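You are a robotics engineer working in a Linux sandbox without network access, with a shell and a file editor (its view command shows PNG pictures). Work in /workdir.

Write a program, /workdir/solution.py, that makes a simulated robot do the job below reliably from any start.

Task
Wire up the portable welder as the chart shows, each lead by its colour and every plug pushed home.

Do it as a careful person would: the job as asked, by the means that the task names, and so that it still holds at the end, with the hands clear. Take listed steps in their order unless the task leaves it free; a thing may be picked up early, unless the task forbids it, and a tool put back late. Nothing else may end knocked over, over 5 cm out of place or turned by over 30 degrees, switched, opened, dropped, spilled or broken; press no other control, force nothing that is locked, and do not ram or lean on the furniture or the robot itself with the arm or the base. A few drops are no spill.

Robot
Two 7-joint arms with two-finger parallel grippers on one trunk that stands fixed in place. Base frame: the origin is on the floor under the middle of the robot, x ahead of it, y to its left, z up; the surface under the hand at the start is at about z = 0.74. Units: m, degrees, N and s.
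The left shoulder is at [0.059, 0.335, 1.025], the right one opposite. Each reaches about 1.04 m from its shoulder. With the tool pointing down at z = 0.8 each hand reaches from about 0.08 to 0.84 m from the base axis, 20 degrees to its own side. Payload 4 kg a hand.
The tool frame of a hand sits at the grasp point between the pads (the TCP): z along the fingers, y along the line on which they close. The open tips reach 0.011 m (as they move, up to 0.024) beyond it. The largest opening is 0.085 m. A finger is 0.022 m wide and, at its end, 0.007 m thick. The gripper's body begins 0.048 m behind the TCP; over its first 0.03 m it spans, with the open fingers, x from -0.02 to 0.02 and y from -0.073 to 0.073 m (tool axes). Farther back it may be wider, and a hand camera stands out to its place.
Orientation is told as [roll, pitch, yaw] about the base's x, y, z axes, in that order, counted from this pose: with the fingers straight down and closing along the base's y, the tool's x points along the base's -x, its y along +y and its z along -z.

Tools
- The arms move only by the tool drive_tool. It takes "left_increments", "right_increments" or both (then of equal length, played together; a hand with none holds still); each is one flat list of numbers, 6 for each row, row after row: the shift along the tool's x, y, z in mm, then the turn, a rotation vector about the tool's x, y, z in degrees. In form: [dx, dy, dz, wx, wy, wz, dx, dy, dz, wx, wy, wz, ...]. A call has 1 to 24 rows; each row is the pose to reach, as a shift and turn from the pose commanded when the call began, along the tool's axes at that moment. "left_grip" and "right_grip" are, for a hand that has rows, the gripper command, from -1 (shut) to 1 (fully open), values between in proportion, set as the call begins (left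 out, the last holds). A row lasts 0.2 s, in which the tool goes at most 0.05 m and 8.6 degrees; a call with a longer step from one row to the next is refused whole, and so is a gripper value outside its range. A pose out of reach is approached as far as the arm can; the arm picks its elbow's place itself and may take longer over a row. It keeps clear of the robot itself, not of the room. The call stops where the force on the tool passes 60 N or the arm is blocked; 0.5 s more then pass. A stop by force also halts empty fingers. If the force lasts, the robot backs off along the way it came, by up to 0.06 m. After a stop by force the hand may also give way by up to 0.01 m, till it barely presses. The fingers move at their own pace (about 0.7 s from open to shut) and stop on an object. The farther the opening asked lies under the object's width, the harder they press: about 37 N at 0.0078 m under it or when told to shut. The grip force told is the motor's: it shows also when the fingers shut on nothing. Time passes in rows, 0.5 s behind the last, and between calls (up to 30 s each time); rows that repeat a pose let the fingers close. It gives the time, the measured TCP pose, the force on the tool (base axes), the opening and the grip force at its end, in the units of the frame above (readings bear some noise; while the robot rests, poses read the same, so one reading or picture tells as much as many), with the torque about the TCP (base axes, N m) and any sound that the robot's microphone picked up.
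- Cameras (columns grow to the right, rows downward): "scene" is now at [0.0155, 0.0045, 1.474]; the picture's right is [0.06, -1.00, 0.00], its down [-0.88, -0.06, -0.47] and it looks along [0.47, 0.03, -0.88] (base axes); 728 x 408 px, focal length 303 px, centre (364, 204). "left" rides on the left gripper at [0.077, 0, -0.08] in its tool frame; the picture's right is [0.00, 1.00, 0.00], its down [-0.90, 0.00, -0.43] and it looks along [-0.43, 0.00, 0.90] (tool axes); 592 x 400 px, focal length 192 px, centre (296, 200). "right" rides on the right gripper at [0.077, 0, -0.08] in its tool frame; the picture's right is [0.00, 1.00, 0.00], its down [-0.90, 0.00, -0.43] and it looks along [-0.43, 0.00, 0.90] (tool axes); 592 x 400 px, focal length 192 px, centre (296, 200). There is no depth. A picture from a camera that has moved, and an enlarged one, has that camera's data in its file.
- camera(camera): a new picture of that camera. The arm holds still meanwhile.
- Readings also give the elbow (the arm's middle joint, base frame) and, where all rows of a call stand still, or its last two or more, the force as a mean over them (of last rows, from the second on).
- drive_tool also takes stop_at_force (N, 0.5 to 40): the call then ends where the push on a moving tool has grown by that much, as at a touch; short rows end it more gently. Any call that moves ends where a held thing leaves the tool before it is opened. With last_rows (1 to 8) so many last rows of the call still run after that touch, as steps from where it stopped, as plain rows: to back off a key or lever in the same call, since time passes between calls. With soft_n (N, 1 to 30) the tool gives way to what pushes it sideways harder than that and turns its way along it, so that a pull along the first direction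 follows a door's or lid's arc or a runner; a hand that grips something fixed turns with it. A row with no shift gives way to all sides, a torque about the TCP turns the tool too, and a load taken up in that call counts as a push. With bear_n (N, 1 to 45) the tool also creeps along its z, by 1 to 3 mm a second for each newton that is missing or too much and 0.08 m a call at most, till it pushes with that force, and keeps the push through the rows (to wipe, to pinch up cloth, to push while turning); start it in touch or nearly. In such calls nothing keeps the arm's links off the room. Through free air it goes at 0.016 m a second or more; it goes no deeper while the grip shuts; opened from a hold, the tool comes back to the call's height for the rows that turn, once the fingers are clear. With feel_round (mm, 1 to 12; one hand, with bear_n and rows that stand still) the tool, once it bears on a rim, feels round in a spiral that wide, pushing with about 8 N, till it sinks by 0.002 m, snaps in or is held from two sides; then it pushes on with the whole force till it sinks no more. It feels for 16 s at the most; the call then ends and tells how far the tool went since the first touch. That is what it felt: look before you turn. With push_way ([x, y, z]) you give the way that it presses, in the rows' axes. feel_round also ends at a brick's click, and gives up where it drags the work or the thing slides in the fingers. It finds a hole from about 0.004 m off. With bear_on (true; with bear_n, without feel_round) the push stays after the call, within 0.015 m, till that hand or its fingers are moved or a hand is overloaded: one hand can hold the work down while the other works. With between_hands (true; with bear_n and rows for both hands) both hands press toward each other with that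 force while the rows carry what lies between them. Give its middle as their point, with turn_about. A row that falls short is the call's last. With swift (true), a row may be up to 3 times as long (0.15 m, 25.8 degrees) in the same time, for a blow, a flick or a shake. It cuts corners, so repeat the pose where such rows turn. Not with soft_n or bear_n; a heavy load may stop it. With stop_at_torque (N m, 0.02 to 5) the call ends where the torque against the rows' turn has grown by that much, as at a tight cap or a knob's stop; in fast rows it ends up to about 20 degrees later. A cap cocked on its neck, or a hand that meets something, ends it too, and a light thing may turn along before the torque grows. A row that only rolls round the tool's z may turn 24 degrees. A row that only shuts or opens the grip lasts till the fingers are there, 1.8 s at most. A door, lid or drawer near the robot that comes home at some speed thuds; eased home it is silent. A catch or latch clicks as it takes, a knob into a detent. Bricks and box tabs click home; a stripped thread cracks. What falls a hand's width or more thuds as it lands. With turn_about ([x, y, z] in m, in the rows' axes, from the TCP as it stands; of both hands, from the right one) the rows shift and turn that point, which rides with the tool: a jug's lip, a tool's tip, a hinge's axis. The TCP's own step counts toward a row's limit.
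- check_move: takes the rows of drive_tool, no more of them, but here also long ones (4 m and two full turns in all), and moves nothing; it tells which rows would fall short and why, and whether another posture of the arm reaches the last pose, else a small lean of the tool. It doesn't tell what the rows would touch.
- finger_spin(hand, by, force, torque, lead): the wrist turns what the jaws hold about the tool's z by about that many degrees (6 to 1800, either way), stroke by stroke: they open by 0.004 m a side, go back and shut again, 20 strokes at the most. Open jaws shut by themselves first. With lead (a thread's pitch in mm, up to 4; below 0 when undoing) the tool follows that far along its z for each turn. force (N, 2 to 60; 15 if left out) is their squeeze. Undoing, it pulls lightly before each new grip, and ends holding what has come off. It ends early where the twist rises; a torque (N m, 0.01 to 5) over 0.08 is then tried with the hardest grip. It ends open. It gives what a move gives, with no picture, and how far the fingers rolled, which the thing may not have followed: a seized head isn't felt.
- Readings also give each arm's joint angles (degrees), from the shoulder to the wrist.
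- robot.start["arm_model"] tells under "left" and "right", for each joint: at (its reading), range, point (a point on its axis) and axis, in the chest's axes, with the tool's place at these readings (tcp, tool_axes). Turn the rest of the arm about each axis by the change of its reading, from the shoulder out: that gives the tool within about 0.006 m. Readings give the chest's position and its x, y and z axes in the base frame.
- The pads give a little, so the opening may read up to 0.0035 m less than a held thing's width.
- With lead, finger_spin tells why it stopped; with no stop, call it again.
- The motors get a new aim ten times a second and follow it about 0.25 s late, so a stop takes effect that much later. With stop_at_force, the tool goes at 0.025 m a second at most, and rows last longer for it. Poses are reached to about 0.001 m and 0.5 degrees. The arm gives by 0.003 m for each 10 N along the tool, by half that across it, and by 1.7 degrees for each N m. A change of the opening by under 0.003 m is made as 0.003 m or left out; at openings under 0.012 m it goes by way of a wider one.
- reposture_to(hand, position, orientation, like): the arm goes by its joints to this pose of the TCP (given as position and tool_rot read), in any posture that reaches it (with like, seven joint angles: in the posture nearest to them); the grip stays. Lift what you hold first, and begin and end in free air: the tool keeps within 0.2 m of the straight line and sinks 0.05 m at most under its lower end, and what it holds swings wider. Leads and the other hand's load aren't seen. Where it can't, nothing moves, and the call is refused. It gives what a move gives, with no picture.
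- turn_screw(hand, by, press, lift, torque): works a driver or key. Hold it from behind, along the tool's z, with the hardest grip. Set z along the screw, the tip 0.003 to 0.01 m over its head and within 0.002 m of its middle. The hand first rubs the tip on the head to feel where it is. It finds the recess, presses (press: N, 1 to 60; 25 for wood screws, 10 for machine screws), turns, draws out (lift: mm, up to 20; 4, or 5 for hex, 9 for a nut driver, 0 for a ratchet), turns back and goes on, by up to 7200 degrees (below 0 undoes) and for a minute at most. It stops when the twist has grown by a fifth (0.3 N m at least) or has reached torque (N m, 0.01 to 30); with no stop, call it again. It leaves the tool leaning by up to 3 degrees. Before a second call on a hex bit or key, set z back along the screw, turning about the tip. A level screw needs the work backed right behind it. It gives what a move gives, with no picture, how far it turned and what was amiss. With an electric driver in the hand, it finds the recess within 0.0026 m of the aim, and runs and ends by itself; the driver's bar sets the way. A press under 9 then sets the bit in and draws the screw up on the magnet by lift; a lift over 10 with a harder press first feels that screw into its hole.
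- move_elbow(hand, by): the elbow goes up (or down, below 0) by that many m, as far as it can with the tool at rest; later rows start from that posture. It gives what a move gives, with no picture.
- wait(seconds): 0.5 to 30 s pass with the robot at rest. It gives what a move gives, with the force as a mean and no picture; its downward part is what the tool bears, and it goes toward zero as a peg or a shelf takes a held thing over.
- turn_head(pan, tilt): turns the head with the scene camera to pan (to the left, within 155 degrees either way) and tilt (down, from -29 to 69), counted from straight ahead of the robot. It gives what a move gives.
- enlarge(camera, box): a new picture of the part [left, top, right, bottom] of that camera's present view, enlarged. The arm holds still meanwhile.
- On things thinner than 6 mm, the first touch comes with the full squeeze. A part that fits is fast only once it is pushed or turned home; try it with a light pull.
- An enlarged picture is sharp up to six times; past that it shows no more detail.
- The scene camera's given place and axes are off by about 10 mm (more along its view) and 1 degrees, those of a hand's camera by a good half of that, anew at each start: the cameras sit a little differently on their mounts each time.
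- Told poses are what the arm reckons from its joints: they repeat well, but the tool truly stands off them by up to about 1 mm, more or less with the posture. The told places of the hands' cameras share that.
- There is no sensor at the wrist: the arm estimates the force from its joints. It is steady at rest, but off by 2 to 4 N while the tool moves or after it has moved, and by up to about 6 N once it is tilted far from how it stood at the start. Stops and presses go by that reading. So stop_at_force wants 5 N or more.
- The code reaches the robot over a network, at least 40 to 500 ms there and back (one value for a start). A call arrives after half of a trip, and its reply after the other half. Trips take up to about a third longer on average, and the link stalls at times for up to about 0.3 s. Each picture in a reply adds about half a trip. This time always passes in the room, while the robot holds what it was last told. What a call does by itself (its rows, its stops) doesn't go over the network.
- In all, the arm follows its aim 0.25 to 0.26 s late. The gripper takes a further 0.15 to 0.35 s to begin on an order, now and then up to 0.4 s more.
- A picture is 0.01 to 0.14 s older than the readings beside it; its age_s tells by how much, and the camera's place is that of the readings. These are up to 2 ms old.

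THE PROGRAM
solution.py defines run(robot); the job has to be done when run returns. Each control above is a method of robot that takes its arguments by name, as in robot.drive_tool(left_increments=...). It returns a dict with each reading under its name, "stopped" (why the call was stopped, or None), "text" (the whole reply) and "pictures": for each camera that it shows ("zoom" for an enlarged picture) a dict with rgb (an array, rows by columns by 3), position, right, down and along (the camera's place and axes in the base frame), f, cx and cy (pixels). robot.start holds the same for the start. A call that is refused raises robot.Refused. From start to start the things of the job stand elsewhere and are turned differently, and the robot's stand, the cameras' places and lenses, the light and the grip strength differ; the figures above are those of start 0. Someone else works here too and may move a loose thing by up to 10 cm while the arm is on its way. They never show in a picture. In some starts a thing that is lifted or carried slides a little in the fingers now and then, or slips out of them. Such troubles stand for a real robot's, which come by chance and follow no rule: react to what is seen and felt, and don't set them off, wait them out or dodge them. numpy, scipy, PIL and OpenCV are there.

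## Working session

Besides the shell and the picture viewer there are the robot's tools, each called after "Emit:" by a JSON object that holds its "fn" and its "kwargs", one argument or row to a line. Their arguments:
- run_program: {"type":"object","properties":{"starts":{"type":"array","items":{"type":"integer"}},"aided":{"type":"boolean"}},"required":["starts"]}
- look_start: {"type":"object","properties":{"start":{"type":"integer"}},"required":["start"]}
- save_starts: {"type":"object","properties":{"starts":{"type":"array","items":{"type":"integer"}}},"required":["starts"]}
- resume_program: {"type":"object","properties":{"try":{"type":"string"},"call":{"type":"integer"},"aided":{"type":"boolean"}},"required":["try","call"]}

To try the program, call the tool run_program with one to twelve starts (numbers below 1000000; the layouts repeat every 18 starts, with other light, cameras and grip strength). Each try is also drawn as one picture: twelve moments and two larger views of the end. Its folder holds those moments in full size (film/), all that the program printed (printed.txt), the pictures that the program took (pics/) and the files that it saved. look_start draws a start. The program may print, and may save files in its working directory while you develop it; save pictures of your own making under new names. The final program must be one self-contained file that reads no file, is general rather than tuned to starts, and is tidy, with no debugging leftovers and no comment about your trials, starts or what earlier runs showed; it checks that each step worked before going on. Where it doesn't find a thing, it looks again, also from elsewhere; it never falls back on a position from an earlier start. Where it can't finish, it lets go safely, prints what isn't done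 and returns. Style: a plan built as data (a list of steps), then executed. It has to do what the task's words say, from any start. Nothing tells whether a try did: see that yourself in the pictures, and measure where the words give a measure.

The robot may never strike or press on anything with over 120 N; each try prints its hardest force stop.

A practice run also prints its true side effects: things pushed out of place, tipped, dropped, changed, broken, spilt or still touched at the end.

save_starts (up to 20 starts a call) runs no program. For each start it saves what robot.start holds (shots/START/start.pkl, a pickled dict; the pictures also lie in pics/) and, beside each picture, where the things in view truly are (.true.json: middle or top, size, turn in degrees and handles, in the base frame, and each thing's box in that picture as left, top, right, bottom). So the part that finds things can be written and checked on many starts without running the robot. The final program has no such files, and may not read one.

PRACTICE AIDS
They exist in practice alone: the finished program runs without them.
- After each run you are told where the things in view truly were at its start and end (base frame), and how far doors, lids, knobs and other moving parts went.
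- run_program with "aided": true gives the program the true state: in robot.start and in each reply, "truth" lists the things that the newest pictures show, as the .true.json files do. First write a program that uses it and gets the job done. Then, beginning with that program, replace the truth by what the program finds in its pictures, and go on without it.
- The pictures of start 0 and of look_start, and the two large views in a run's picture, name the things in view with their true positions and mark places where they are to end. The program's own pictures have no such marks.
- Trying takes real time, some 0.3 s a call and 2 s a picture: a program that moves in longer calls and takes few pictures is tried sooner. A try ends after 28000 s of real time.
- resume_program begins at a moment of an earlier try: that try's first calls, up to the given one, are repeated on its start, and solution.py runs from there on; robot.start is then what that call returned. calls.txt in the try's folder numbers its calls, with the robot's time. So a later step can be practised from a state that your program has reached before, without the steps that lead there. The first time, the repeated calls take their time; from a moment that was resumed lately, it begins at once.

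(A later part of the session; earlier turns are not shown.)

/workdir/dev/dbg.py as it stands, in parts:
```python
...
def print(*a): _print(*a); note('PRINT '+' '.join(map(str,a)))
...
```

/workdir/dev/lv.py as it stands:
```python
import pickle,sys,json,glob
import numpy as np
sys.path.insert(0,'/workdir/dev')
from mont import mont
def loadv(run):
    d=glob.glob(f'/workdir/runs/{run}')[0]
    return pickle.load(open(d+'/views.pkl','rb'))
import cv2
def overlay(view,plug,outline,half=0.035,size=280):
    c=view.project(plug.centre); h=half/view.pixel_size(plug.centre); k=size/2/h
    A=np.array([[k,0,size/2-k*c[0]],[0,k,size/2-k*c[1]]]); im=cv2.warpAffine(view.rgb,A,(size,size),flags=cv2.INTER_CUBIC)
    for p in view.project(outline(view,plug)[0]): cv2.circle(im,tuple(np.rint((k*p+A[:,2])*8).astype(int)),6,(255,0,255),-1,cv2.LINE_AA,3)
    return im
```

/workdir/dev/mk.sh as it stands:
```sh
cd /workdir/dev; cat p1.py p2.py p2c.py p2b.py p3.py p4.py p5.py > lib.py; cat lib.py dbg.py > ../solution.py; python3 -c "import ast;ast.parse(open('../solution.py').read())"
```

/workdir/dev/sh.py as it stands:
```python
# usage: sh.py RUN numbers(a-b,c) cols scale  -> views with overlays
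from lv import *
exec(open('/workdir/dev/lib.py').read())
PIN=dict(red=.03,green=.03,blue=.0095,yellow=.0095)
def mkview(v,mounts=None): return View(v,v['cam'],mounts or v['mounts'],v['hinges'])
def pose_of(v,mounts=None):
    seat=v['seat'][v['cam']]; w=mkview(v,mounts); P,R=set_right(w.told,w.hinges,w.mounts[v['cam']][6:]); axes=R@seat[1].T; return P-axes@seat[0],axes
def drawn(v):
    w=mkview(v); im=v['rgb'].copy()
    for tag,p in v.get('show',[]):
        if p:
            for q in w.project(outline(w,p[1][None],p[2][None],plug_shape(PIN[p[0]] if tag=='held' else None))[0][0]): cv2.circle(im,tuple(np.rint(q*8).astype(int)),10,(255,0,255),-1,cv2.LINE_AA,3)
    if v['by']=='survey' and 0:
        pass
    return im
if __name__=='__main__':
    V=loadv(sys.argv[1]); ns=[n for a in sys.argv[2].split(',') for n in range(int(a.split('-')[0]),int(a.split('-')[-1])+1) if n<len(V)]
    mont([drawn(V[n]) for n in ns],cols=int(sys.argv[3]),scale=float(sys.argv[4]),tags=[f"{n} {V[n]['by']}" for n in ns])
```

```bash
cd /workdir/dev; python3 - <<'E'
from sh import *
for name in ('059_start140','059_start101'):
    V=loadv(name); S=[i for i,v in enumerate(V) if v['by']=='survey' and v['cam']=='scene']
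    print(name,[(k,i,int(V[i]['t'])) for k,i in enumerate(S)])
E
grep -E "DROP|PRINT|route|fetched" ../runs/059_start140/log.txt | cut -c1-170 | head -40; echo;  grep -E "DROP|PRINT|route|fetched" ../runs/059_start101/log.txt | cut -c1-170 | head -40
```

```text
059_start140 [(0, 14, 73), (1, 23, 168), (2, 27, 205), (3, 36, 278), (4, 44, 329), (5, 53, 392), (6, 56, 392), (7, 62, 433), (8, 65, 433), (9, 70, 447), (10, 75, 464), (11, 80, 481), (12, 91, 568), (13, 99, 633), (14, 108, 703), (15, 112, 747), (16, 117, 792), (17, 126, 861), (18, 135, 957), (19, 138, 957), (20, 143, 970), (21, 148, 985), (22, 153, 998), (23, 158, 1013), (24, 163, 1026), (25, 169, 1072), (26, 172, 1072)]
059_start101 [(0, 14, 72), (1, 23, 149), (2, 27, 182), (3, 36, 246), (4, 44, 296), (5, 53, 364), (6, 57, 418), (7, 60, 418), (8, 66, 466), (9, 69, 466), (10, 75, 514), (11, 78, 514), (12, 89, 597), (13, 97, 661), (14, 100, 661), (15, 106, 722), (16, 110, 772), (17, 114, 818), (18, 123, 884), (19, 127, 927), (20, 131, 969), (21, 136, 1017), (22, 145, 1085), (23, 154, 1170), (24, 157, 1170), (25, 162, 1185), (26, 168, 1229), (27, 171, 1229), (28, 177, 1276), (29, 181, 1307), (30, 184, 1307), (31, 189, 1323)]
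99 route arm=right socket=('battery', 0) style=[78 0.000 0.022 0.000] s=0.000 at=[0.298 0.051 0.748] gcost=0.480 cost=3.0 tried=1
178 route arm=left socket=('welder', 1) style=[70 -16.0 0.030 0.000] s=0.000 at=[0.346 0.063 0.753] gcost=2.5 cost=4.1 tried=1
191 DROP k=1 colour=yellow at=[0.347 0.064 0.845]
198 PRINT yellow lead: the plug has left the fingers 
216 route arm=left socket=('welder', 1) style=[78 0.000 0.030 0.000] s=0.000 at=[0.363 0.056 0.752] gcost=3.0 cost=5.1 tried=1
290 route arm=left socket=('welder', 2) style=[78 0.000 0.022 0.000] s=0.000 at=[0.334 -0.141 0.748] gcost=0.480 cost=2.5 tried=1
315 DROP k=3 colour=green at=[0.512 -0.096 0.876]
322 PRINT green lead: the plug has left the fingers 
338 route arm=left socket=('welder', 2) style=[78 0.000 0.030 0.000] s=0.000 at=[0.326 -0.130 0.749] gcost=0.000 cost=1.8 tried=1
392 PRINT green lead: no loose plug is to be seen 
420 route arm=left socket=None style=[70 0.000 0.030 0.000] s=0.090 at=[0.499 -0.056 0.902] gcost=3.5 cost=6.9 tried=1
425 PRINT green lead: it is not where it was seen 
434 PRINT green lead: no loose plug is to be seen 
448 PRINT green lead: no way found to take a plug 
465 PRINT green lead: no way found to take a plug 
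482 PRINT green lead: no way found to take a plug 
498 PRINT connect: the green lead is not connected after 8 attempts 
512 route arm=left socket=('welder', 3) style=[78 0.000 0.022 0.000] s=0.000 at=[0.379 -0.011 0.748] gcost=0.497 cost=2.7 tried=1
577 route arm=left socket=('stylus', 0) style=[78 0.000 0.030 0.000] s=0.000 at=[0.320 -0.061 0.749] gcost=0.000 cost=2.9 tried=1
619 DROP k=3 colour=red at=[0.508 -0.241 0.844]
627 PRINT red lead: the plug has left the fingers 
644 route arm=left socket=('stylus', 0) style=[78 -50 0.030 0.000] s=0.000 at=[0.467 -0.212 0.771] gcost=2.1 cost=3.5 tried=1
717 route arm=left socket=None style=[60 0.000 0.038 -40] s=0.000 at=[0.445 -0.143 0.748] gcost=2.6 cost=3.9 tried=1
734 fetched width=14.1 F=[-0.500 0.200 2.9]
758 route arm=left socket=('welder', 0) style=[78 0.000 0.030 0.000] s=0.000 at=[0.404 -0.140 0.749] gcost=0.401 cost=2.2 tried=1
779 DROP k=2 colour=blue at=[0.478 -0.083 0.861]
786 PRINT blue lead: the plug has left the fingers 
802 route arm=right socket=('welder', 0) style=[78 0.000 0.030 0.000] s=0.000 at=[0.403 -0.116 0.748] gcost=1.1 cost=3.0 tried=1
871 route arm=right socket=('lens', 0) style=[78 0.000 0.030 0.000] s=0.000 at=[0.360 -0.135 0.751] gcost=0.000 cost=2.9 tried=1
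957 PRINT green lead: no loose plug is to be seen 
971 PRINT green lead: no way found to take a plug 
985 PRINT green lead: no loose plug is to be seen 
999 PRINT green lead: no way found to take a plug 
1014 PRINT green lead: no loose plug is to be seen 
1027 PRINT green lead: no way found to take a plug 
1055 route arm=left socket=None style=[50 8.0 0.030 0.000] s=0.054 at=[0.488 -0.061 0.865] gcost=3.4 cost=6.7 tried=1
1060 PRINT green lead: it is not where it was seen 
1072 PRINT green lead: no loose plug is to be seen 
1085 PRINT connect: the green lead is not connected after 8 attempts 
1085 PRINT Not done: the green plug is not in the earth's socket 

94 route arm=left socket=('welder', 2) style=[78 0.000 0.022 0.000] s=0.000 at=[0.386 -0.037 0.748] gcost=1.5 cost=3.0 tried=1
157 route arm=left socket=('earth', 0) style=[70 0.000 0.030 0.000] s=0.000 at=[0.333 -0.027 0.749] gcost=0.320 cost=2.8 tried=1
170 DROP k=1 colour=green at=[0.333 -0.028 0.839]
177 PRINT green lead: the plug has left the fingers 
191 route arm=left socket=('earth', 0) style=[78 0.000 0.030 0.000] s=0.000 at=[0.329 -0.024 0.750] gcost=2.0 cost=5.0 tried=1
257 route arm=right socket=('welder', 1) style=[78 0.000 0.022 0.000] s=0.000 at=[0.280 0.048 0.748] gcost=0.745 cost=3.0 tried=1
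282 DROP k=3 colour=yellow at=[0.466 0.037 0.855]
290 PRINT yellow lead: the plug has left the fingers 
306 route arm=right socket=('welder', 1) style=[78 0.000 0.030 0.000] s=0.000 at=[0.307 0.073 0.750] gcost=0.000 cost=10.7 tried=1
378 route arm=right socket=None style=[70 -16.0 0.030 0.000] s=0.210 at=[0.478 0.179 0.796] gcost=13.4 cost=19.5 tried=1
407 fetched width=3.0 F=[-1.2 -0.900 1.2]
418 PRINT yellow lead: no way found to take a plug 
453 route arm=left socket=None style=[70 0.000 0.030 0.000] s=0.186 at=[0.512 0.143 0.979] gcost=10.3 cost=16.4 tried=1
455 PRINT yellow lead: it is not where it was seen 
466 PRINT yellow lead: no way found to take a plug 
500 route arm=left socket=None style=[50 0.000 0.030 0.000] s=0.138 at=[0.541 0.153 0.948] gcost=10.8 cost=16.1 tried=1
503 PRINT yellow lead: it is not where it was seen 
514 PRINT yellow lead: no way found to take a plug 
530 PRINT connect: the yellow lead is not connected after 8 attempts 
544 route arm=left socket=('welder', 3) style=[78 0.000 0.022 0.000] s=0.000 at=[0.378 0.104 0.748] gcost=0.642 cost=2.7 tried=1
605 route arm=left socket=('stylus', 0) style=[78 0.000 0.030 0.000] s=0.000 at=[0.325 0.061 0.749] gcost=0.000 cost=2.8 tried=1
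648 DROP k=3 colour=red at=[0.445 -0.146 0.843]
656 PRINT red lead: the plug has left the fingers 
662 PRINT red lead: no way found to take a plug 
691 route arm=left socket=None style=[70 -30 0.030 0.000] s=0.066 at=[0.430 -0.108 0.816] gcost=3.5 cost=5.8 tried=1
710 fetched width=0.000 F=[-1.7 -1.3 1.8]
731 route arm=left socket=None style=[70 50 0.030 0.000] s=0.174 at=[0.422 0.001 0.758] gcost=11.0 cost=15.3 tried=1
758 fetched width=1.1 F=[-2.5 -2.0 -0.300]
786 route arm=right socket=None style=[70 0.000 0.030 0.000] s=0.102 at=[0.400 -0.101 0.806] gcost=5.9 cost=8.4 tried=1
807 fetched width=3.3 F=[-1.6 0.200 -0.300]
829 route arm=left socket=('stylus', 0) style=[70 0.000 0.022 0.000] s=0.000 at=[0.409 -0.045 0.749] gcost=1.7 cost=3.1 tried=1
897 route arm=left socket=None style=[70 -16.0 0.030 0.000] s=0.030 at=[0.382 -0.143 0.748] gcost=3.5 cost=4.5 tried=1
913 fetched width=5.9 F=[-1.9 -0.400 1.8]
940 route arm=left socket=None style=[60 0.000 0.043 -52] s=0.000 at=[0.392 -0.100 0.749] gcost=3.2 cost=4.9 tried=1
957 fetched width=13.7 F=[0.700 -0.700 0.200]
982 route arm=right socket=('welder', 0) style=[78 0.000 0.030 0.000] s=0.000 at=[0.328 -0.095 0.749] gcost=0.000 cost=3.1 tried=1
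1003 DROP k=2 colour=blue at=[0.390 0.052 0.862]
1010 PRINT blue lead: the plug has left the fingers 
1028 route arm=right socket=('welder', 0) style=[78 8.0 0.022 0.000] s=0.000 at=[0.377 0.052 0.749] gcost=0.890 cost=2.6 tried=1
1092 route arm=right socket=('lens', 0) style=[78 0.000 0.030 0.000] s=0.000 at=[0.255 -0.038 0.751] gcost=0.000 cost=3.2 tried=1
```

```bash
cd /workdir/dev; sh mk.sh; wc -l ../solution.py
```

```text
1917 ../solution.py
```

Emit:
{"fn": "run_program", "kwargs": {
  "starts": [200,201,202,203,204,205,206,207,208,209,210,211]
}}

```text
start 200: the program ran to its end; ended at 777 s after 402 calls; force stops 0; side effects: none; picture: runs/060_start200/film.png
truly, at the start (base frame, m): yellow lead middle [0.251, 0.217, 0.743]; yellow plug middle [0.258, 0.093, 0.747], turned -157.0 degrees; yellow plug middle [0.297, 0.101, 0.747], turned -155.0 degrees; blue lead middle [0.37, -0.162, 0.743]; blue plug middle [0.348, -0.041, 0.747], turned -172.0 degrees; blue plug middle [0.388, -0.038, 0.747], turned -164.0 degrees; red lead middle [0.355, 0.211, 0.743]; red plug middle [0.335, 0.078, 0.747], turned -170.0 degrees; red plug middle [0.375, 0.078, 0.747], turned -13.0 degrees; green lead middle [0.277, -0.223, 0.743]; green plug middle [0.257, -0.09, 0.747], turned -14.0 degrees; green plug middle [0.297, -0.09, 0.747], turned -9.0 degrees; stylus stand middle [0.457, -0.148, 0.797], turned -94.0 degrees; portable welder middle [0.474, 0.02, 0.776], turned -90.0 degrees; earth block middle [0.498, -0.242, 0.76], turned -88.0 degrees; battery pack middle [0.456, 0.289, 0.765], turned -85.0 degrees
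truly, at the end (base frame, m): yellow lead middle [0.497, 0.163, 0.833]; yellow plug middle [0.426, 0.286, 0.804], turned -28.0 degrees; yellow plug middle [0.452, 0.041, 0.826], turned -24.0 degrees; blue lead middle [0.532, 0.1, 0.853]; blue plug middle [0.452, 0.083, 0.826], turned 155.0 degrees; blue plug middle [0.477, 0.184, 0.782], turned -153.0 degrees; red lead middle [0.412, -0.035, 0.84]; red plug middle [0.427, -0.146, 0.784], turned -35.0 degrees; red plug middle [0.452, -0.043, 0.816], turned 33.0 degrees; green lead middle [0.501, -0.116, 0.818]; green plug middle [0.468, -0.242, 0.784], turned -165.0 degrees; green plug middle [0.452, -0.001, 0.816], turned -143.0 degrees; purple cloth middle [0.409, 0.519, 0.753], its own corners [[0.283, 0.609, 0.746], [0.282, 0.423, 0.748], [0.554, 0.449, 0.746], [0.547, 0.606, 0.746]], 64% lying open; pink mailer left inner wall middle [0.36, -0.498, 0.741], turned to 0.0 degrees (shut 90.0, open 0.0); pink mailer left wall top middle [0.36, -0.53, 0.741], turned to 0.0 degrees (shut 90.0, open 0.0); wooden tray middle [0.41, 0.515, 0.749], turned -90.0 degrees
truly, parts that move: pink mailer left inner wall turns from 90 (shut) to 0 (open) degrees: 0 at the start, 0 to 0 on the way, 0 at the end; pink mailer left wall top turns from 90 (shut) to 0 (open) degrees: 0 at the start, 0 to 0 on the way, 0 at the end; pink mailer left outer wall turns from 90 (shut) to 0 (open) degrees: -0 at the start, -0 to -0 on the way, -0 at the end; pink mailer left back ear turns from 90 (shut) to 0 (open) degrees: 0 at the start, 0 to 0 on the way, 0 at the end
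Done: all plugs are home.

start 201: the program ran to its end; ended at 683 s after 351 calls; force stops 0; side effects: none; picture: runs/060_start201/film.png
truly, at the start (base frame, m): yellow lead middle [0.387, 0.176, 0.743]; yellow plug middle [0.385, 0.052, 0.747], turned -161.0 degrees; yellow plug middle [0.424, 0.057, 0.747], turned -159.0 degrees; blue lead middle [0.45, -0.218, 0.743]; blue plug middle [0.437, -0.094, 0.747], turned -177.0 degrees; blue plug middle [0.477, -0.096, 0.747], turned -139.0 degrees; red lead middle [0.465, 0.112, 0.743]; red plug middle [0.445, -0.021, 0.747], turned -172.0 degrees; red plug middle [0.485, -0.021, 0.747], turned -10.0 degrees; green lead middle [0.3, -0.24, 0.73]; green plug middle [0.342, -0.114, 0.747], turned 150.0 degrees; green plug middle [0.377, -0.134, 0.747], turned 149.0 degrees; lens stand middle [0.581, 0.08, 0.795], turned -90.0 degrees; battery pack middle [0.59, 0.17, 0.765], turned -92.0 degrees; stylus stand middle [0.627, -0.248, 0.797], turned -96.0 degrees; earth block middle [0.58, -0.347, 0.76], turned -89.0 degrees
truly, at the end (base frame, m): yellow lead middle [0.559, 0.08, 0.821]; yellow plug middle [0.56, 0.171, 0.804], turned -1.0 degrees; yellow plug middle [0.583, -0.064, 0.826], turned 154.0 degrees; blue lead middle [0.616, 0.055, 0.882]; blue plug middle [0.55, 0.08, 0.782], turned -145.0 degrees; blue plug middle [0.574, -0.023, 0.826], turned -154.0 degrees; red lead middle [0.595, -0.212, 0.921]; red plug middle [0.597, -0.245, 0.784], turned -61.0 degrees; red plug middle [0.6, -0.147, 0.816], turned 20.0 degrees; green lead middle [0.62, -0.235, 0.842]; green plug middle [0.55, -0.347, 0.784], turned 170.0 degrees; green plug middle [0.592, -0.105, 0.816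], turned -106.0 degrees; pink mailer left inner wall middle [0.46, -0.598, 0.741], turned to 0.0 degrees (shut 90.0, open 0.0); purple cloth middle [0.509, 0.419, 0.753], its own corners [[0.383, 0.509, 0.746], [0.382, 0.323, 0.748], [0.653, 0.35, 0.746], [0.646, 0.506, 0.746]], 64% lying open; pink mailer left wall top middle [0.46, -0.63, 0.741], turned to 0.0 degrees (shut 90.0, open 0.0); wooden tray middle [0.51, 0.415, 0.749], turned -90.0 degrees
truly, parts that move: pink mailer left inner wall turns from 90 (shut) to 0 (open) degrees: 0 at the start, 0 to 0 on the way, 0 at the end; pink mailer left wall top turns from 90 (shut) to 0 (open) degrees: 0 at the start, 0 to 0 on the way, 0 at the end; pink mailer left front ear turns from 90 (shut) to 0 (open) degrees: -0 at the start, -0 to -0 on the way, -0 at the end; pink mailer left outer wall turns from 90 (shut) to 0 (open) degrees: -0 at the start, -0 to -0 on the way, -0 at the end
Done: all plugs are home.

start 202: the program ran to its end; ended at 768 s after 345 calls; force stops 0; side effects: none; picture: runs/060_start202/film.png
truly, at the start (base frame, m): yellow lead middle [0.299, 0.17, 0.743]; yellow plug middle [0.24, 0.06, 0.747], turned 174.0 degrees; yellow plug middle [0.278, 0.047, 0.747], turned -177.0 degrees; blue lead middle [0.329, -0.148, 0.743]; blue plug middle [0.344, -0.024, 0.747], turned 174.0 degrees; blue plug middle [0.382, -0.036, 0.747], turned -30.0 degrees; red lead middle [0.347, 0.259, 0.744]; red plug middle [0.322, 0.127, 0.747], turned 176.0 degrees; red plug middle [0.361, 0.125, 0.747], turned 178.0 degrees; green lead middle [0.302, -0.214, 0.744]; green plug middle [0.244, -0.092, 0.747], turned -161.0 degrees; green plug middle [0.293, -0.079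, 0.747], turned 177.0 degrees; stylus stand middle [0.533, -0.144, 0.797], turned -98.0 degrees; earth block middle [0.538, -0.242, 0.76], turned -88.0 degrees; lens stand middle [0.481, 0.18, 0.795], turned -90.0 degrees; round tin middle [0.505, -0.395, 0.748], turned -90.0 degrees
truly, at the end (base frame, m): yellow lead middle [0.505, 0.165, 0.833]; yellow plug middle [0.495, 0.272, 0.804], turned -47.0 degrees; yellow plug middle [0.48, 0.044, 0.826], turned -18.0 degrees; blue lead middle [0.458, 0.068, 0.825]; blue plug middle [0.45, 0.18, 0.782], turned -142.0 degrees; blue plug middle [0.487, 0.085, 0.826], turned 170.0 degrees; red lead middle [0.55, -0.075, 0.874]; red plug middle [0.504, -0.14, 0.784], turned -38.0 degrees; red plug middle [0.466, -0.039, 0.816], turned -26.0 degrees; green lead middle [0.549, -0.115, 0.871]; green plug middle [0.508, -0.242, 0.784], turned -167.0 degrees; green plug middle [0.473, 0.002, 0.816], turned -143.0 degrees; purple cloth middle [0.409, 0.519, 0.753], its own corners [[0.283, 0.609, 0.746], [0.282, 0.423, 0.748], [0.554, 0.449, 0.746], [0.547, 0.606, 0.746]], 64% lying open; pink mailer left inner wall middle [0.36, -0.498, 0.741], turned to 0.0 degrees (shut 90.0, open 0.0); pink mailer left wall top middle [0.36, -0.53, 0.741], turned to 0.0 degrees (shut 90.0, open 0.0); wooden tray middle [0.41, 0.515, 0.749], turned -90.0 degrees
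truly, parts that move: pink mailer left inner wall turns from 90 (shut) to 0 (open) degrees: 0 at the start, 0 to 0 on the way, 0 at the end; pink mailer left wall top turns from 90 (shut) to 0 (open) degrees: 0 at the start, 0 to 0 on the way, 0 at the end; pink mailer left outer wall turns from 90 (shut) to 0 (open) degrees: -0 at the start, -0 to -0 on the way, -0 at the end; pink mailer left back ear turns from 90 (shut) to 0 (open) degrees: 0 at the start, 0 to 0 on the way, 0 at the end
Done: all plugs are home.

start 203: the program ran to its end; ended at 722 s after 338 calls; force stops 0; side effects: none; picture: runs/060_start203/film.png
truly, at the start (base frame, m): yellow lead middle [0.3, 0.186, 0.743]; yellow plug middle [0.254, 0.077, 0.747], turned 160.0 degrees; yellow plug middle [0.29, 0.06, 0.747], turned 163.0 degrees; blue lead middle [0.347, -0.174, 0.743]; blue plug middle [0.346, -0.049, 0.747], turned 179.0 degrees; blue plug middle [0.386, -0.056, 0.747], turned -175.0 degrees; red lead middle [0.356, 0.258, 0.743]; red plug middle [0.335, 0.125, 0.747], turned -170.0 degrees; red plug middle [0.375, 0.125, 0.747], turned -13.0 degrees; green lead middle [0.285, -0.2, 0.743]; green plug middle [0.259, -0.068, 0.747], turned -6.0 degrees; green plug middle [0.299, -0.066, 0.747], turned -18.0 degrees; stylus stand middle [0.489, -0.14, 0.797], turned -91.0 degrees; earth block middle [0.494, -0.243, 0.76], turned -92.0 degrees; portable welder middle [0.511, 0.018, 0.776], turned -91.0 degrees; lens stand middle [0.503, 0.17, 0.795], turned -89.0 degrees
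truly, at the end (base frame, m): yellow lead middle [0.519, 0.167, 0.829]; yellow plug middle [0.474, 0.279, 0.804], turned -27.0 degrees; yellow plug middle [0.49, 0.039, 0.826], turned -22.0 degrees; blue lead middle [0.464, 0.059, 0.827]; blue plug middle [0.472, 0.169, 0.782], turned -157.0 degrees; blue plug middle [0.49, 0.081, 0.826], turned 153.0 degrees; red lead middle [0.467, -0.028, 0.827]; red plug middle [0.459, -0.14, 0.784], turned -33.0 degrees; red plug middle [0.488, -0.045, 0.816], turned 23.0 degrees; green lead middle [0.508, -0.141, 0.832]; green plug middle [0.464, -0.241, 0.784], turned -167.0 degrees; green plug middle [0.489, -0.003, 0.816], turned -145.0 degrees; purple cloth middle [0.409, 0.519, 0.753], its own corners [[0.283, 0.609, 0.746], [0.282, 0.423, 0.748], [0.553, 0.45, 0.746], [0.546, 0.606, 0.746]], 64% lying open; pink mailer left inner wall middle [0.36, -0.498, 0.741], turned to 0.0 degrees (shut 90.0, open 0.0); wooden tray middle [0.41, 0.515, 0.749], turned -90.0 degrees; pink mailer left wall top middle [0.36, -0.53, 0.741], turned to 0.0 degrees (shut 90.0, open 0.0)
truly, parts that move: pink mailer left inner wall turns from 90 (shut) to 0 (open) degrees: 0 at the start, 0 to 0 on the way, 0 at the end; pink mailer left wall top turns from 90 (shut) to 0 (open) degrees: 0 at the start, 0 to 0 on the way, 0 at the end; pink mailer left outer wall turns from 90 (shut) to 0 (open) degrees: -0 at the start, -0 to -0 on the way, -0 at the end; pink mailer left back ear turns from 90 (shut) to 0 (open) degrees: 0 at the start, 0 to 0 on the way, 0 at the end
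Done: all plugs are home.

start 204: the program ran to its end; ended at 691 s after 362 calls; force stops 0; side effects: none; picture: runs/060_start204/film.png
truly, at the start (base frame, m): yellow lead middle [0.24, 0.259, 0.743]; yellow plug middle [0.272, 0.139, 0.747], turned 18.0 degrees; yellow plug middle [0.308, 0.155, 0.747], turned 15.0 degrees; blue lead middle [0.366, -0.145, 0.743]; blue plug middle [0.345, -0.023, 0.747], turned -173.0 degrees; blue plug middle [0.385, -0.023, 0.747], turned -136.0 degrees; red lead middle [0.382, 0.19, 0.743]; red plug middle [0.325, 0.068, 0.747], turned 173.0 degrees; red plug middle [0.363, 0.056, 0.747], turned -29.0 degrees; green lead middle [0.278, -0.21, 0.743]; green plug middle [0.268, -0.076, 0.747], turned -18.0 degrees; green plug middle [0.308, -0.079, 0.747], turned -14.0 degrees; stylus stand middle [0.476, -0.132, 0.797], turned -88.0 degrees; earth block middle [0.479, -0.251, 0.76], turned -117.0 degrees; portable welder middle [0.48, 0.018, 0.776], turned -85.0 degrees; lens stand middle [0.491, 0.174, 0.795], turned -82.0 degrees
truly, at the end (base frame, m): yellow lead middle [0.511, 0.16, 0.876]; yellow plug middle [0.456, 0.037, 0.826], turned -31.0 degrees; yellow plug middle [0.468, 0.281, 0.804], turned 102.0 degrees; blue lead middle [0.519, 0.114, 0.887]; blue plug middle [0.453, 0.079, 0.826], turned 162.0 degrees; blue plug middle [0.461, 0.169, 0.782], turned -117.0 degrees; red lead middle [0.42, -0.032, 0.853]; red plug middle [0.446, -0.133, 0.784], turned -33.0 degrees; red plug middle [0.463, -0.047, 0.816], turned 36.0 degrees; green lead middle [0.492, -0.14, 0.832]; green plug middle [0.452, -0.237, 0.784], turned -174.0 degrees; green plug middle [0.46, -0.005,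 0.816], turned -154.0 degrees; purple cloth middle [0.409, 0.519, 0.753], its own corners [[0.283, 0.609, 0.746], [0.282, 0.423, 0.748], [0.554, 0.449, 0.746], [0.547, 0.606, 0.746]], 64% lying open; pink mailer left inner wall middle [0.36, -0.498, 0.741], turned to 0.0 degrees (shut 90.0, open 0.0); pink mailer left wall top middle [0.36, -0.53, 0.741], turned to 0.0 degrees (shut 90.0, open 0.0); wooden tray middle [0.41, 0.515, 0.749], turned -90.0 degrees
truly, parts that move: pink mailer left inner wall turns from 90 (shut) to 0 (open) degrees: 0 at the start, 0 to 0 on the way, 0 at the end; pink mailer left wall top turns from 90 (shut) to 0 (open) degrees: 0 at the start, 0 to 0 on the way, 0 at the end; pink mailer left outer wall turns from 90 (shut) to 0 (open) degrees: -0 at the start, -0 to -0 on the way, -0 at the end; pink mailer left front ear turns from 90 (shut) to 0 (open) degrees: -0 at the start, -0 to -0 on the way, -0 at the end
Done: all plugs are home.

start 205: the program ran to its end; ended at 770 s after 362 calls; force stops 0; side effects: none; picture: runs/060_start205/film.png
truly, at the start (base frame, m): yellow lead middle [0.337, 0.304, 0.743]; yellow plug middle [0.282, 0.192, 0.747], turned -25.0 degrees; yellow plug middle [0.32, 0.181, 0.747], turned 169.0 degrees; blue lead middle [0.347, -0.137, 0.743]; blue plug middle [0.344, -0.011, 0.747], turned -176.0 degrees; blue plug middle [0.383, -0.019, 0.747], turned -159.0 degrees; red lead middle [0.338, 0.203, 0.745]; red plug middle [0.343, 0.072, 0.747], turned -160.0 degrees; red plug middle [0.382, 0.077, 0.747], turned 6.0 degrees; green lead middle [0.318, -0.21, 0.744]; green plug middle [0.248, -0.096, 0.747], turned -153.0 degrees; green plug middle [0.274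, -0.084, 0.747], turned -164.0 degrees; stylus stand middle [0.471, -0.132, 0.797], turned -98.0 degrees; earth block middle [0.53, -0.243, 0.76], turned -97.0 degrees; battery pack middle [0.524, 0.28, 0.765], turned -95.0 degrees; lens stand middle [0.457, 0.175, 0.795], turned -87.0 degrees
truly, at the end (base frame, m): yellow lead middle [0.476, 0.174, 0.848]; yellow plug middle [0.494, 0.283, 0.804], turned -37.0 degrees; yellow plug middle [0.455, 0.043, 0.826], turned -29.0 degrees; blue lead middle [0.516, 0.128, 0.848]; blue plug middle [0.457, 0.085, 0.826], turned 171.0 degrees; blue plug middle [0.426, 0.173, 0.782], turned -134.0 degrees; red lead middle [0.44, -0.018, 0.848]; red plug middle [0.441, -0.128, 0.784], turned -37.0 degrees; red plug middle [0.453, -0.041, 0.816], turned 28.0 degrees; green lead middle [0.513, -0.109, 0.82]; green plug middle [0.5, -0.24, 0.784], turned -159.0 degrees; green plug middle [0.454, 0.001, 0.816], turned -130.0 degrees; purple cloth middle [0.409, 0.519, 0.753], its own corners [[0.283, 0.609, 0.746], [0.282, 0.423, 0.748], [0.554, 0.449, 0.746], [0.547, 0.606, 0.746]], 64% lying open; pink mailer left inner wall middle [0.36, -0.498, 0.741], turned to 0.0 degrees (shut 90.0, open 0.0); pink mailer left wall top middle [0.36, -0.53, 0.741], turned to 0.0 degrees (shut 90.0, open 0.0); wooden tray middle [0.41, 0.515, 0.749], turned -90.0 degrees
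truly, parts that move: pink mailer left inner wall turns from 90 (shut) to 0 (open) degrees: 0 at the start, 0 to 0 on the way, 0 at the end; pink mailer left wall top turns from 90 (shut) to 0 (open) degrees: 0 at the start, 0 to 0 on the way, 0 at the end; pink mailer left outer wall turns from 90 (shut) to 0 (open) degrees: -0 at the start, -0 to -0 on the way, -0 at the end; pink mailer left back ear turns from 90 (shut) to 0 (open) degrees: 0 at the start, 0 to 0 on the way, 0 at the end
Done: all plugs are home.

start 206: the program ran to its end; ended at 661 s after 345 calls; force stops 0; side effects: none; picture: runs/060_start206/film.png
truly, at the start (base frame, m): yellow lead middle [0.334, 0.228, 0.743]; yellow plug middle [0.363, 0.107, 0.747], turned 21.0 degrees; yellow plug middle [0.4, 0.123, 0.747], turned 20.0 degrees; blue lead middle [0.436, -0.24, 0.743]; blue plug middle [0.445, -0.116, 0.747], turned 173.0 degrees; blue plug middle [0.484, -0.125, 0.747], turned -150.0 degrees; red lead middle [0.477, 0.246, 0.743]; red plug middle [0.46, 0.113, 0.747], turned -169.0 degrees; red plug middle [0.5, 0.113, 0.747], turned -12.0 degrees; green lead middle [0.347, -0.18, 0.743]; green plug middle [0.359, -0.046, 0.747], turned -28.0 degrees; green plug middle [0.398, -0.056, 0.747], turned -23.0 degrees; battery pack middle [0.574, 0.271, 0.765], turned -86.0 degrees; lens stand middle [0.581, 0.18, 0.795], turned -90.0 degrees; stylus stand middle [0.58, -0.14, 0.797], turned -90.0 degrees; earth block middle [0.593, -0.253, 0.76], turned -95.0 degrees
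truly, at the end (base frame, m): yellow lead middle [0.601, 0.156, 0.837]; yellow plug middle [0.544, 0.269, 0.804], turned -75.0 degrees; yellow plug middle [0.579, 0.034, 0.826], turned 12.0 degrees; blue lead middle [0.56, 0.061, 0.832]; blue plug middle [0.55, 0.18, 0.782], turned -158.0 degrees; blue plug middle [0.569, 0.075, 0.826], turned -159.0 degrees; red lead middle [0.558, -0.027, 0.833]; red plug middle [0.55, -0.14, 0.784], turned -27.0 degrees; red plug middle [0.597, -0.048, 0.816], turned 32.0 degrees; green lead middle [0.603, -0.146, 0.832]; green plug middle [0.563, -0.251, 0.784], turned -158.0 degrees; green plug middle [0.588, -0.007, 0.816], turned -160.0 degrees; pink mailer left front ear middle [0.378, -0.571, 0.741], turned to -0.0 degrees (shut 90.0, open 0.0); pink mailer left inner wall middle [0.46, -0.498, 0.741], turned to 0.0 degrees (shut 90.0, open 0.0); pink mailer left wall top middle [0.46, -0.53, 0.741], turned to 0.0 degrees (shut 90.0, open 0.0); pink mailer left outer wall middle [0.46, -0.562, 0.741], turned to -0.0 degrees (shut 90.0, open 0.0)
truly, parts that move: pink mailer left inner wall turns from 90 (shut) to 0 (open) degrees: 0 at the start, 0 to 0 on the way, 0 at the end; pink mailer left front ear turns from 90 (shut) to 0 (open) degrees: -0 at the start, -0 to -0 on the way, -0 at the end; pink mailer left wall top turns from 90 (shut) to 0 (open) degrees: 0 at the start, 0 to 0 on the way, 0 at the end; pink mailer left outer wall turns from 90 (shut) to 0 (open) degrees: -0 at the start, -0 to -0 on the way, -0 at the end
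Done: all plugs are home.

start 207: the program ran to its end; ended at 702 s after 359 calls; force stops 0; side effects: none; picture: runs/060_start207/film.png
truly, at the start (base frame, m): yellow lead middle [0.238, 0.296, 0.743]; yellow plug middle [0.272, 0.177, 0.747], turned 21.0 degrees; yellow plug middle [0.308, 0.194, 0.747], turned 20.0 degrees; blue lead middle [0.348, -0.19, 0.744]; blue plug middle [0.345, -0.062, 0.747], turned 175.0 degrees; blue plug middle [0.388, -0.075, 0.747], turned 172.0 degrees; red lead middle [0.367, 0.252, 0.743]; red plug middle [0.344, 0.12, 0.747], turned -171.0 degrees; red plug middle [0.384, 0.119, 0.747], turned -14.0 degrees; green lead middle [0.386, -0.105, 0.743]; green plug middle [0.358, 0.023, 0.747], turned -172.0 degrees; green plug middle [0.397, 0.033, 0.747], turned -171.0 degrees; stylus stand middle [0.472, -0.13, 0.797], turned -81.0 degrees; lens stand middle [0.494, 0.184, 0.795], turned -85.0 degrees; battery pack middle [0.545, 0.286, 0.765], turned -90.0 degrees; earth block middle [0.481, -0.244, 0.76], turned -97.0 degrees
truly, at the end (base frame, m): yellow lead middle [0.529, 0.154, 0.827]; yellow plug middle [0.515, 0.285, 0.804], turned -45.0 degrees; yellow plug middle [0.476, 0.047, 0.826], turned -19.0 degrees; blue lead middle [0.445, 0.074, 0.829]; blue plug middle [0.463, 0.182, 0.782], turned -142.0 degrees; blue plug middle [0.474, 0.089, 0.826], turned 151.0 degrees; red lead middle [0.452, -0.023, 0.822]; red plug middle [0.442, -0.135, 0.784], turned -32.0 degrees; red plug middle [0.48, -0.037, 0.816], turned 25.0 degrees; green lead middle [0.504, -0.12, 0.866]; green plug middle [0.478, 0.006, 0.816], turned -147.0 degrees; green plug middle [0.451, -0.24, 0.784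], turned -138.0 degrees; purple cloth middle [0.409, 0.519, 0.753], its own corners [[0.283, 0.609, 0.746], [0.282, 0.423, 0.748], [0.553, 0.45, 0.746], [0.546, 0.606, 0.746]], 64% lying open; pink mailer left inner wall middle [0.36, -0.498, 0.741], turned to 0.0 degrees (shut 90.0, open 0.0); pink mailer left wall top middle [0.36, -0.53, 0.741], turned to 0.0 degrees (shut 90.0, open 0.0); wooden tray middle [0.41, 0.515, 0.749], turned -90.0 degrees
truly, parts that move: pink mailer left inner wall turns from 90 (shut) to 0 (open) degrees: 0 at the start, 0 to 0 on the way, 0 at the end; pink mailer left wall top turns from 90 (shut) to 0 (open) degrees: 0 at the start, 0 to 0 on the way, 0 at the end; pink mailer left outer wall turns from 90 (shut) to 0 (open) degrees: -0 at the start, -0 to -0 on the way, -0 at the end; pink mailer left front ear turns from 90 (shut) to 0 (open) degrees: -0 at the start, -0 to -0 on the way, -0 at the end
Done: all plugs are home.

start 208: the program ran to its end; ended at 690 s after 349 calls; force stops 0; side effects: none; picture: runs/060_start208/film.png
truly, at the start (base frame, m): yellow lead middle [0.229, 0.288, 0.744]; yellow plug middle [0.237, 0.168, 0.748], turned 158.0 degrees; yellow plug middle [0.276, 0.177, 0.747], turned -155.0 degrees; blue lead middle [0.381, -0.14, 0.743]; blue plug middle [0.34, -0.023, 0.747], turned -164.0 degrees; blue plug middle [0.38, -0.016, 0.747], turned -126.0 degrees; red lead middle [0.345, 0.258, 0.743]; red plug middle [0.349, 0.125, 0.747], turned -166.0 degrees; red plug middle [0.388, 0.128, 0.747], turned 5.0 degrees; green lead middle [0.296, -0.069, 0.743]; green plug middle [0.259, 0.06, 0.747], turned -6.0 degrees; green plug middle [0.298, 0.066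, 0.747], turned -2.0 degrees; battery pack middle [0.478, 0.274, 0.765], turned -87.0 degrees; lens stand middle [0.477, 0.169, 0.795], turned -90.0 degrees; stylus stand middle [0.479, -0.144, 0.797], turned -98.0 degrees; earth block middle [0.51, -0.246, 0.76], turned -97.0 degrees
truly, at the end (base frame, m): yellow lead middle [0.453, 0.175, 0.821]; yellow plug middle [0.48, 0.036, 0.828], turned -70.0 degrees; yellow plug middle [0.448, 0.273, 0.804], turned -173.0 degrees; blue lead middle [0.433, 0.06, 0.856]; blue plug middle [0.446, 0.169, 0.782], turned -137.0 degrees; blue plug middle [0.474, 0.077, 0.826], turned 162.0 degrees; red lead middle [0.44, -0.037, 0.835]; red plug middle [0.449, -0.14, 0.784], turned -21.0 degrees; red plug middle [0.493, -0.048, 0.816], turned 20.0 degrees; green lead middle [0.541, -0.121, 0.835]; green plug middle [0.48, -0.242, 0.784], turned -134.0 degrees; green plug middle [0.486, -0.006, 0.816], turned -146.0 degrees; purple cloth middle [0.409, 0.519, 0.753], its own corners [[0.283, 0.609, 0.746], [0.282, 0.423, 0.748], [0.553, 0.45, 0.746], [0.546, 0.606, 0.746]], 64% lying open; pink mailer left inner wall middle [0.36, -0.498, 0.741], turned to 0.0 degrees (shut 90.0, open 0.0); pink mailer left wall top middle [0.36, -0.53, 0.741], turned to 0.0 degrees (shut 90.0, open 0.0); wooden tray middle [0.41, 0.515, 0.749], turned -90.0 degrees
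truly, parts that move: pink mailer left inner wall turns from 90 (shut) to 0 (open) degrees: 0 at the start, 0 to 0 on the way, 0 at the end; pink mailer left wall top turns from 90 (shut) to 0 (open) degrees: 0 at the start, 0 to 0 on the way, 0 at the end; pink mailer left outer wall turns from 90 (shut) to 0 (open) degrees: -0 at the start, -0 to -0 on the way, -0 at the end; pink mailer left front ear turns from 90 (shut) to 0 (open) degrees: -0 at the start, -0 to -0 on the way, -0 at the end
Done: all plugs are home.

start 209: the program ran to its end; ended at 909 s after 442 calls; force stops 0; side effects: none; picture: runs/060_start209/film.png
truly, at the start (base frame, m): yellow lead middle [0.249, 0.169, 0.743]; yellow plug middle [0.243, 0.045, 0.747], turned -164.0 degrees; yellow plug middle [0.281, 0.049, 0.747], turned -60.0 degrees; blue lead middle [0.407, -0.223, 0.743]; blue plug middle [0.344, -0.116, 0.747], turned -107.0 degrees; blue plug middle [0.381, -0.102, 0.747], turned -142.0 degrees; red lead middle [0.33, 0.225, 0.743]; red plug middle [0.341, 0.096, 0.747], turned -148.0 degrees; red plug middle [0.383, 0.096, 0.747], turned -41.0 degrees; green lead middle [0.309, -0.135, 0.743]; green plug middle [0.348, -0.022, 0.747], turned -13.0 degrees; green plug middle [0.388, -0.026, 0.747], turned -101.0 degrees; lens stand middle [0.478, 0.173, 0.795], turned -93.0 degrees; battery pack middle [0.468, 0.281, 0.765], turned -78.0 degrees; wiring chart middle [0.675, 0.031, 0.873], turned -89.0 degrees; portable welder middle [0.49, 0.017, 0.776], turned -86.0 degrees
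truly, at the end (base frame, m): yellow lead middle [0.495, 0.15, 0.827]; yellow plug middle [0.438, 0.275, 0.804], turned -21.0 degrees; yellow plug middle [0.467, 0.037, 0.826], turned -32.0 degrees; blue lead middle [0.462, 0.034, 0.854]; blue plug middle [0.44, 0.146, 0.783], turned 26.0 degrees; blue plug middle [0.465, 0.078, 0.828], turned -13.0 degrees; red lead middle [0.447, -0.041, 0.827]; red plug middle [0.445, -0.144, 0.784], turned -54.0 degrees; red plug middle [0.472, -0.047, 0.816], turned -41.0 degrees; green lead middle [0.485, -0.151, 0.813]; green plug middle [0.505, -0.244, 0.784], turned -153.0 degrees; green plug middle [0.47, -0.005, 0.816], turned -157.0 degrees; purple cloth middle [0.409, 0.519, 0.753], its own corners [[0.283, 0.609, 0.746], [0.282, 0.423, 0.748], [0.553, 0.45, 0.746], [0.546, 0.606, 0.746]], 64% lying open; pink mailer left inner wall middle [0.36, -0.498, 0.741], turned to 0.0 degrees (shut 90.0, open 0.0); pink mailer left wall top middle [0.36, -0.53, 0.741], turned to 0.0 degrees (shut 90.0, open 0.0); wooden tray middle [0.41, 0.515, 0.749], turned -90.0 degrees
truly, parts that move: pink mailer left inner wall turns from 90 (shut) to 0 (open) degrees: 0 at the start, 0 to 0 on the way, 0 at the end; pink mailer left wall top turns from 90 (shut) to 0 (open) degrees: 0 at the start, 0 to 0 on the way, 0 at the end; pink mailer left outer wall turns from 90 (shut) to 0 (open) degrees: -0 at the start, -0 to -0 on the way, -0 at the end; pink mailer left front ear turns from 90 (shut) to 0 (open) degrees: -0 at the start, -0 to -0 on the way, -0 at the end
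red lead: the left hand did not get where it was sent: stopped in row 16 (left hand): the force on the tool changed by as much as was asked; the commanded pose now lies on the row's line, as far along as the tool got
Done: all plugs are home.

start 210: the program ran to its end; ended at 725 s after 360 calls; force stops 0; side effects: none; picture: runs/060_start210/film.png
truly, at the start (base frame, m): yellow lead middle [0.41, 0.306, 0.743]; yellow plug middle [0.334, 0.201, 0.747], turned 163.0 degrees; yellow plug middle [0.366, 0.2, 0.747], turned 146.0 degrees; blue lead middle [0.371, -0.21, 0.743]; blue plug middle [0.394, -0.088, 0.747], turned 166.0 degrees; blue plug middle [0.432, -0.102, 0.747], turned -156.0 degrees; red lead middle [0.435, 0.195, 0.743]; red plug middle [0.383, 0.071, 0.747], turned 162.0 degrees; red plug middle [0.422, 0.062, 0.747], turned -149.0 degrees; green lead middle [0.324, -0.088, 0.743]; green plug middle [0.292, 0.043, 0.747], turned -9.0 degrees; green plug middle [0.332, 0.047, 0.747], turned -4.0 degrees; lens stand middle [0.536, 0.185, 0.795], turned -88.0 degrees; battery pack middle [0.534, 0.288, 0.765], turned -84.0 degrees; portable welder middle [0.524, 0.02, 0.776], turned -90.0 degrees; earth block middle [0.52, -0.243, 0.76], turned -93.0 degrees
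truly, at the end (base frame, m): yellow lead middle [0.545, 0.162, 0.838]; yellow plug middle [0.504, 0.285, 0.804], turned -39.0 degrees; yellow plug middle [0.502, 0.041, 0.826], turned 39.0 degrees; blue lead middle [0.523, 0.158, 0.908]; blue plug middle [0.504, 0.184, 0.782], turned -132.0 degrees; blue plug middle [0.502, 0.083, 0.826], turned 159.0 degrees; red lead middle [0.578, -0.067, 0.875]; red plug middle [0.502, -0.043, 0.816], turned 35.0 degrees; red plug middle [0.515, -0.134, 0.784], turned -22.0 degrees; green lead middle [0.558, -0.122, 0.864]; green plug middle [0.49, -0.241, 0.784], turned -140.0 degrees; green plug middle [0.502, -0.001, 0.816], turned -139.0 degrees; pink mailer left inner wall middle [0.41, -0.498, 0.741], turned to 0.0 degrees (shut 90.0, open 0.0); purple cloth middle [0.459, 0.519, 0.753], its own corners [[0.333, 0.609, 0.746], [0.332, 0.423, 0.748], [0.603, 0.45, 0.746], [0.596, 0.606, 0.746]], 64% lying open; pink mailer left wall top middle [0.41, -0.53, 0.741], turned to 0.0 degrees (shut 90.0, open 0.0); pink mailer left front ear middle [0.329, -0.571, 0.741], turned to -0.0 degrees (shut 90.0, open 0.0)
truly, parts that move: pink mailer left inner wall turns from 90 (shut) to 0 (open) degrees: 0 at the start, 0 to 0 on the way, 0 at the end; pink mailer left wall top turns from 90 (shut) to 0 (open) degrees: 0 at the start, 0 to 0 on the way, 0 at the end; pink mailer left front ear turns from 90 (shut) to 0 (open) degrees: -0 at the start, -0 to -0 on the way, -0 at the end; pink mailer left outer wall turns from 90 (shut) to 0 (open) degrees: -0 at the start, -0 to -0 on the way, -0 at the end
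Done: all plugs are home.

start 211: the program ran to its end; ended at 750 s after 341 calls; force stops 0; side effects: none; picture: runs/060_start211/film.png
truly, at the start (base frame, m): yellow lead middle [0.271, 0.183, 0.742]; yellow plug middle [0.293, 0.061, 0.747], turned 19.0 degrees; yellow plug middle [0.331, 0.075, 0.747], turned 19.0 degrees; blue lead middle [0.396, -0.242, 0.743]; blue plug middle [0.414, -0.119, 0.747], turned 169.0 degrees; blue plug middle [0.452, -0.131, 0.747], turned -154.0 degrees; red lead middle [0.424, 0.194, 0.743]; red plug middle [0.386, 0.07, 0.747], turned 165.0 degrees; red plug middle [0.424, 0.057, 0.747], turned -23.0 degrees; green lead middle [0.279, -0.152, 0.742]; green plug middle [0.314, -0.022, 0.747], turned 157.0 degrees; green plug middle [0.351, -0.038, 0.747], turned 157.0 degrees; battery pack middle [0.507, 0.286, 0.765], turned -97.0 degrees; lens stand middle [0.553, 0.17, 0.795], turned -90.0 degrees; stylus stand middle [0.541, -0.141, 0.797], turned -96.0 degrees; earth block middle [0.516, -0.245, 0.76], turned -83.0 degrees
truly, at the end (base frame, m): yellow lead middle [0.544, 0.172, 0.848]; yellow plug middle [0.477, 0.289, 0.804], turned -23.0 degrees; yellow plug middle [0.512, 0.042, 0.826], turned -36.0 degrees; blue lead middle [0.5, 0.06, 0.837]; blue plug middle [0.521, 0.17, 0.782], turned -153.0 degrees; blue plug middle [0.516, 0.084, 0.826], turned 152.0 degrees; red lead middle [0.466, -0.04, 0.836]; red plug middle [0.511, -0.138, 0.784], turned 8.0 degrees; red plug middle [0.504, -0.042, 0.816], turned 42.0 degrees; green lead middle [0.557, -0.123, 0.841]; green plug middle [0.486, -0.248, 0.784], turned -177.0 degrees; green plug middle [0.508, 0.0, 0.816], turned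 -142.0 degrees; pink mailer left inner wall middle [0.41, -0.498, 0.741], turned to 0.0 degrees (shut 90.0, open 0.0); purple cloth middle [0.459, 0.519, 0.753], its own corners [[0.333, 0.609, 0.746], [0.332, 0.423, 0.748], [0.604, 0.449, 0.746], [0.597, 0.606, 0.746]], 64% lying open; pink mailer left wall top middle [0.41, -0.53, 0.741], turned to 0.0 degrees (shut 90.0, open 0.0); pink mailer left front ear middle [0.328, -0.571, 0.741], turned to -0.0 degrees (shut 90.0, open 0.0)
truly, parts that move: pink mailer left inner wall turns from 90 (shut) to 0 (open) degrees: 0 at the start, 0 to 0 on the way, 0 at the end; pink mailer left wall top turns from 90 (shut) to 0 (open) degrees: 0 at the start, 0 to 0 on the way, 0 at the end; pink mailer left front ear turns from 90 (shut) to 0 (open) degrees: -0 at the start, -0 to -0 on the way, -0 at the end; pink mailer left outer wall turns from 90 (shut) to 0 (open) degrees: -0 at the start, -0 to -0 on the way, -0 at the end
Done: all plugs are home.
```

```bash
cd /workdir/dev; grep -n "route" ../runs/060_start208/log.txt | cut -c1-150; grep -n -E "route|moved |PRINT|proud|adopt|out " ../runs/060_start209/log.txt | grep -v boot | cut -c1-170
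```

```text
5:94 route arm=right socket=('battery', 0) style=[78 0.000 0.030 0.000] s=0.000 at=[0.276 0.177 0.747] gcost=1.0 cost=3.2 tried=1
32:170 route arm=right socket=('welder', 1) style=[78 0.000 0.030 0.000] s=0.000 at=[0.278 0.168 0.747] gcost=0.000 cost=2.7 tried=1
57:245 route arm=left socket=('welder', 2) style=[78 0.000 0.022 0.000] s=0.000 at=[0.299 0.056 0.747] gcost=0.480 cost=2.5 tried=1
74:313 route arm=left socket=('earth', 0) style=[78 0.000 0.030 0.000] s=0.000 at=[0.262 0.051 0.747] gcost=0.000 cost=4.4 tried=1
91:404 route arm=left socket=('welder', 3) style=[78 0.000 0.022 0.000] s=0.000 at=[0.386 0.139 0.747] gcost=0.736 cost=3.5 tried=1
108:470 route arm=left socket=('stylus', 0) style=[78 0.000 0.030 0.000] s=0.000 at=[0.335 0.074 0.748] gcost=0.000 cost=3.1 tried=1
127:554 route arm=right socket=('welder', 0) style=[78 0.000 0.022 0.000] s=0.000 at=[0.380 -0.015 0.747] gcost=0.480 cost=2.4 tried=1
155:626 route arm=right socket=('lens', 0) style=[78 0.000 0.030 0.000] s=0.000 at=[0.314 0.042 0.749] gcost=0.000 cost=2.4 tried=1
5:96 route arm=left socket=('welder', 2) style=[70 0.000 0.022 0.000] s=0.000 at=[0.387 -0.035 0.747] gcost=1.6 cost=2.9 tried=1
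22:165 route arm=left socket=('earth', 0) style=[70 0.000 0.030 0.000] s=0.000 at=[0.343 -0.020 0.748] gcost=0.320 cost=2.7 tried=1
38:224 moved earth by=[-0.599 7.5 0.000] yaw=-3.0
40:234 route arm=right socket=('welder', 1) style=[78 0.000 0.022 0.000] s=0.000 at=[0.281 0.050 0.747] gcost=0.670 cost=2.9 tried=1
64:300 moved earth by=[1.5 -6.5 0.000] yaw=3.0
66:309 route arm=right socket=('battery', 0) style=[78 0.000 0.030 0.000] s=0.000 at=[0.300 0.073 0.749] gcost=0.000 cost=2.4 tried=1
93:386 route arm=right socket=None style=[70 0.000 0.030 0.000] s=0.114 at=[0.402 -0.216 0.742] gcost=5.7 cost=6.5 tried=1
99:438 route arm=left socket=None style=[70 0.000 0.030 0.000] s=0.054 at=[0.381 -0.132 0.747] gcost=3.4 cost=4.9 tried=1
105:481 route arm=right socket=('welder', 0) style=[78 0.000 0.030 0.000] s=0.000 at=[0.334 -0.039 0.748] gcost=0.000 cost=2.3 tried=1
130:546 moved earth by=[-2.1 7.3 0.000] yaw=-3.0
132:553 route arm=right socket=('lens', 0) style=[78 0.000 0.030 0.000] s=0.000 at=[0.346 -0.030 0.749] gcost=0.180 cost=2.9 tried=1
157:636 moved earth by=[1.8 -7.2 0.000] yaw=3.0
159:647 route arm=left socket=('welder', 3) style=[78 0.000 0.022 0.000] s=0.000 at=[0.379 0.106 0.748] gcost=0.593 cost=2.7 tried=1
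165:684 PRINT red lead: the left hand did not get where it was sent: stopped in row 16 (left hand): the force on the tool changed by as much as was asked; the commanded p
167:703 route arm=left socket=('welder', 3) style=[78 0.000 0.030 0.000] s=0.000 at=[0.375 0.099 0.747] gcost=0.956 cost=2.8 tried=1
185:770 moved lens by=[-6.5 -28.7 0.000] yaw=21.0
187:780 route arm=left socket=('stylus', 0) style=[78 0.000 0.030 0.000] s=0.000 at=[0.313 0.056 0.748] gcost=0.000 cost=3.0 tried=1
204:874 route arm=left socket=('welder', 3) style=[] s=0.000 at=[0.471 -0.046 0.828] gcost=-5.3 cost=-5.3 tried=1
211:908 PRINT Done: all plugs are home. 
```

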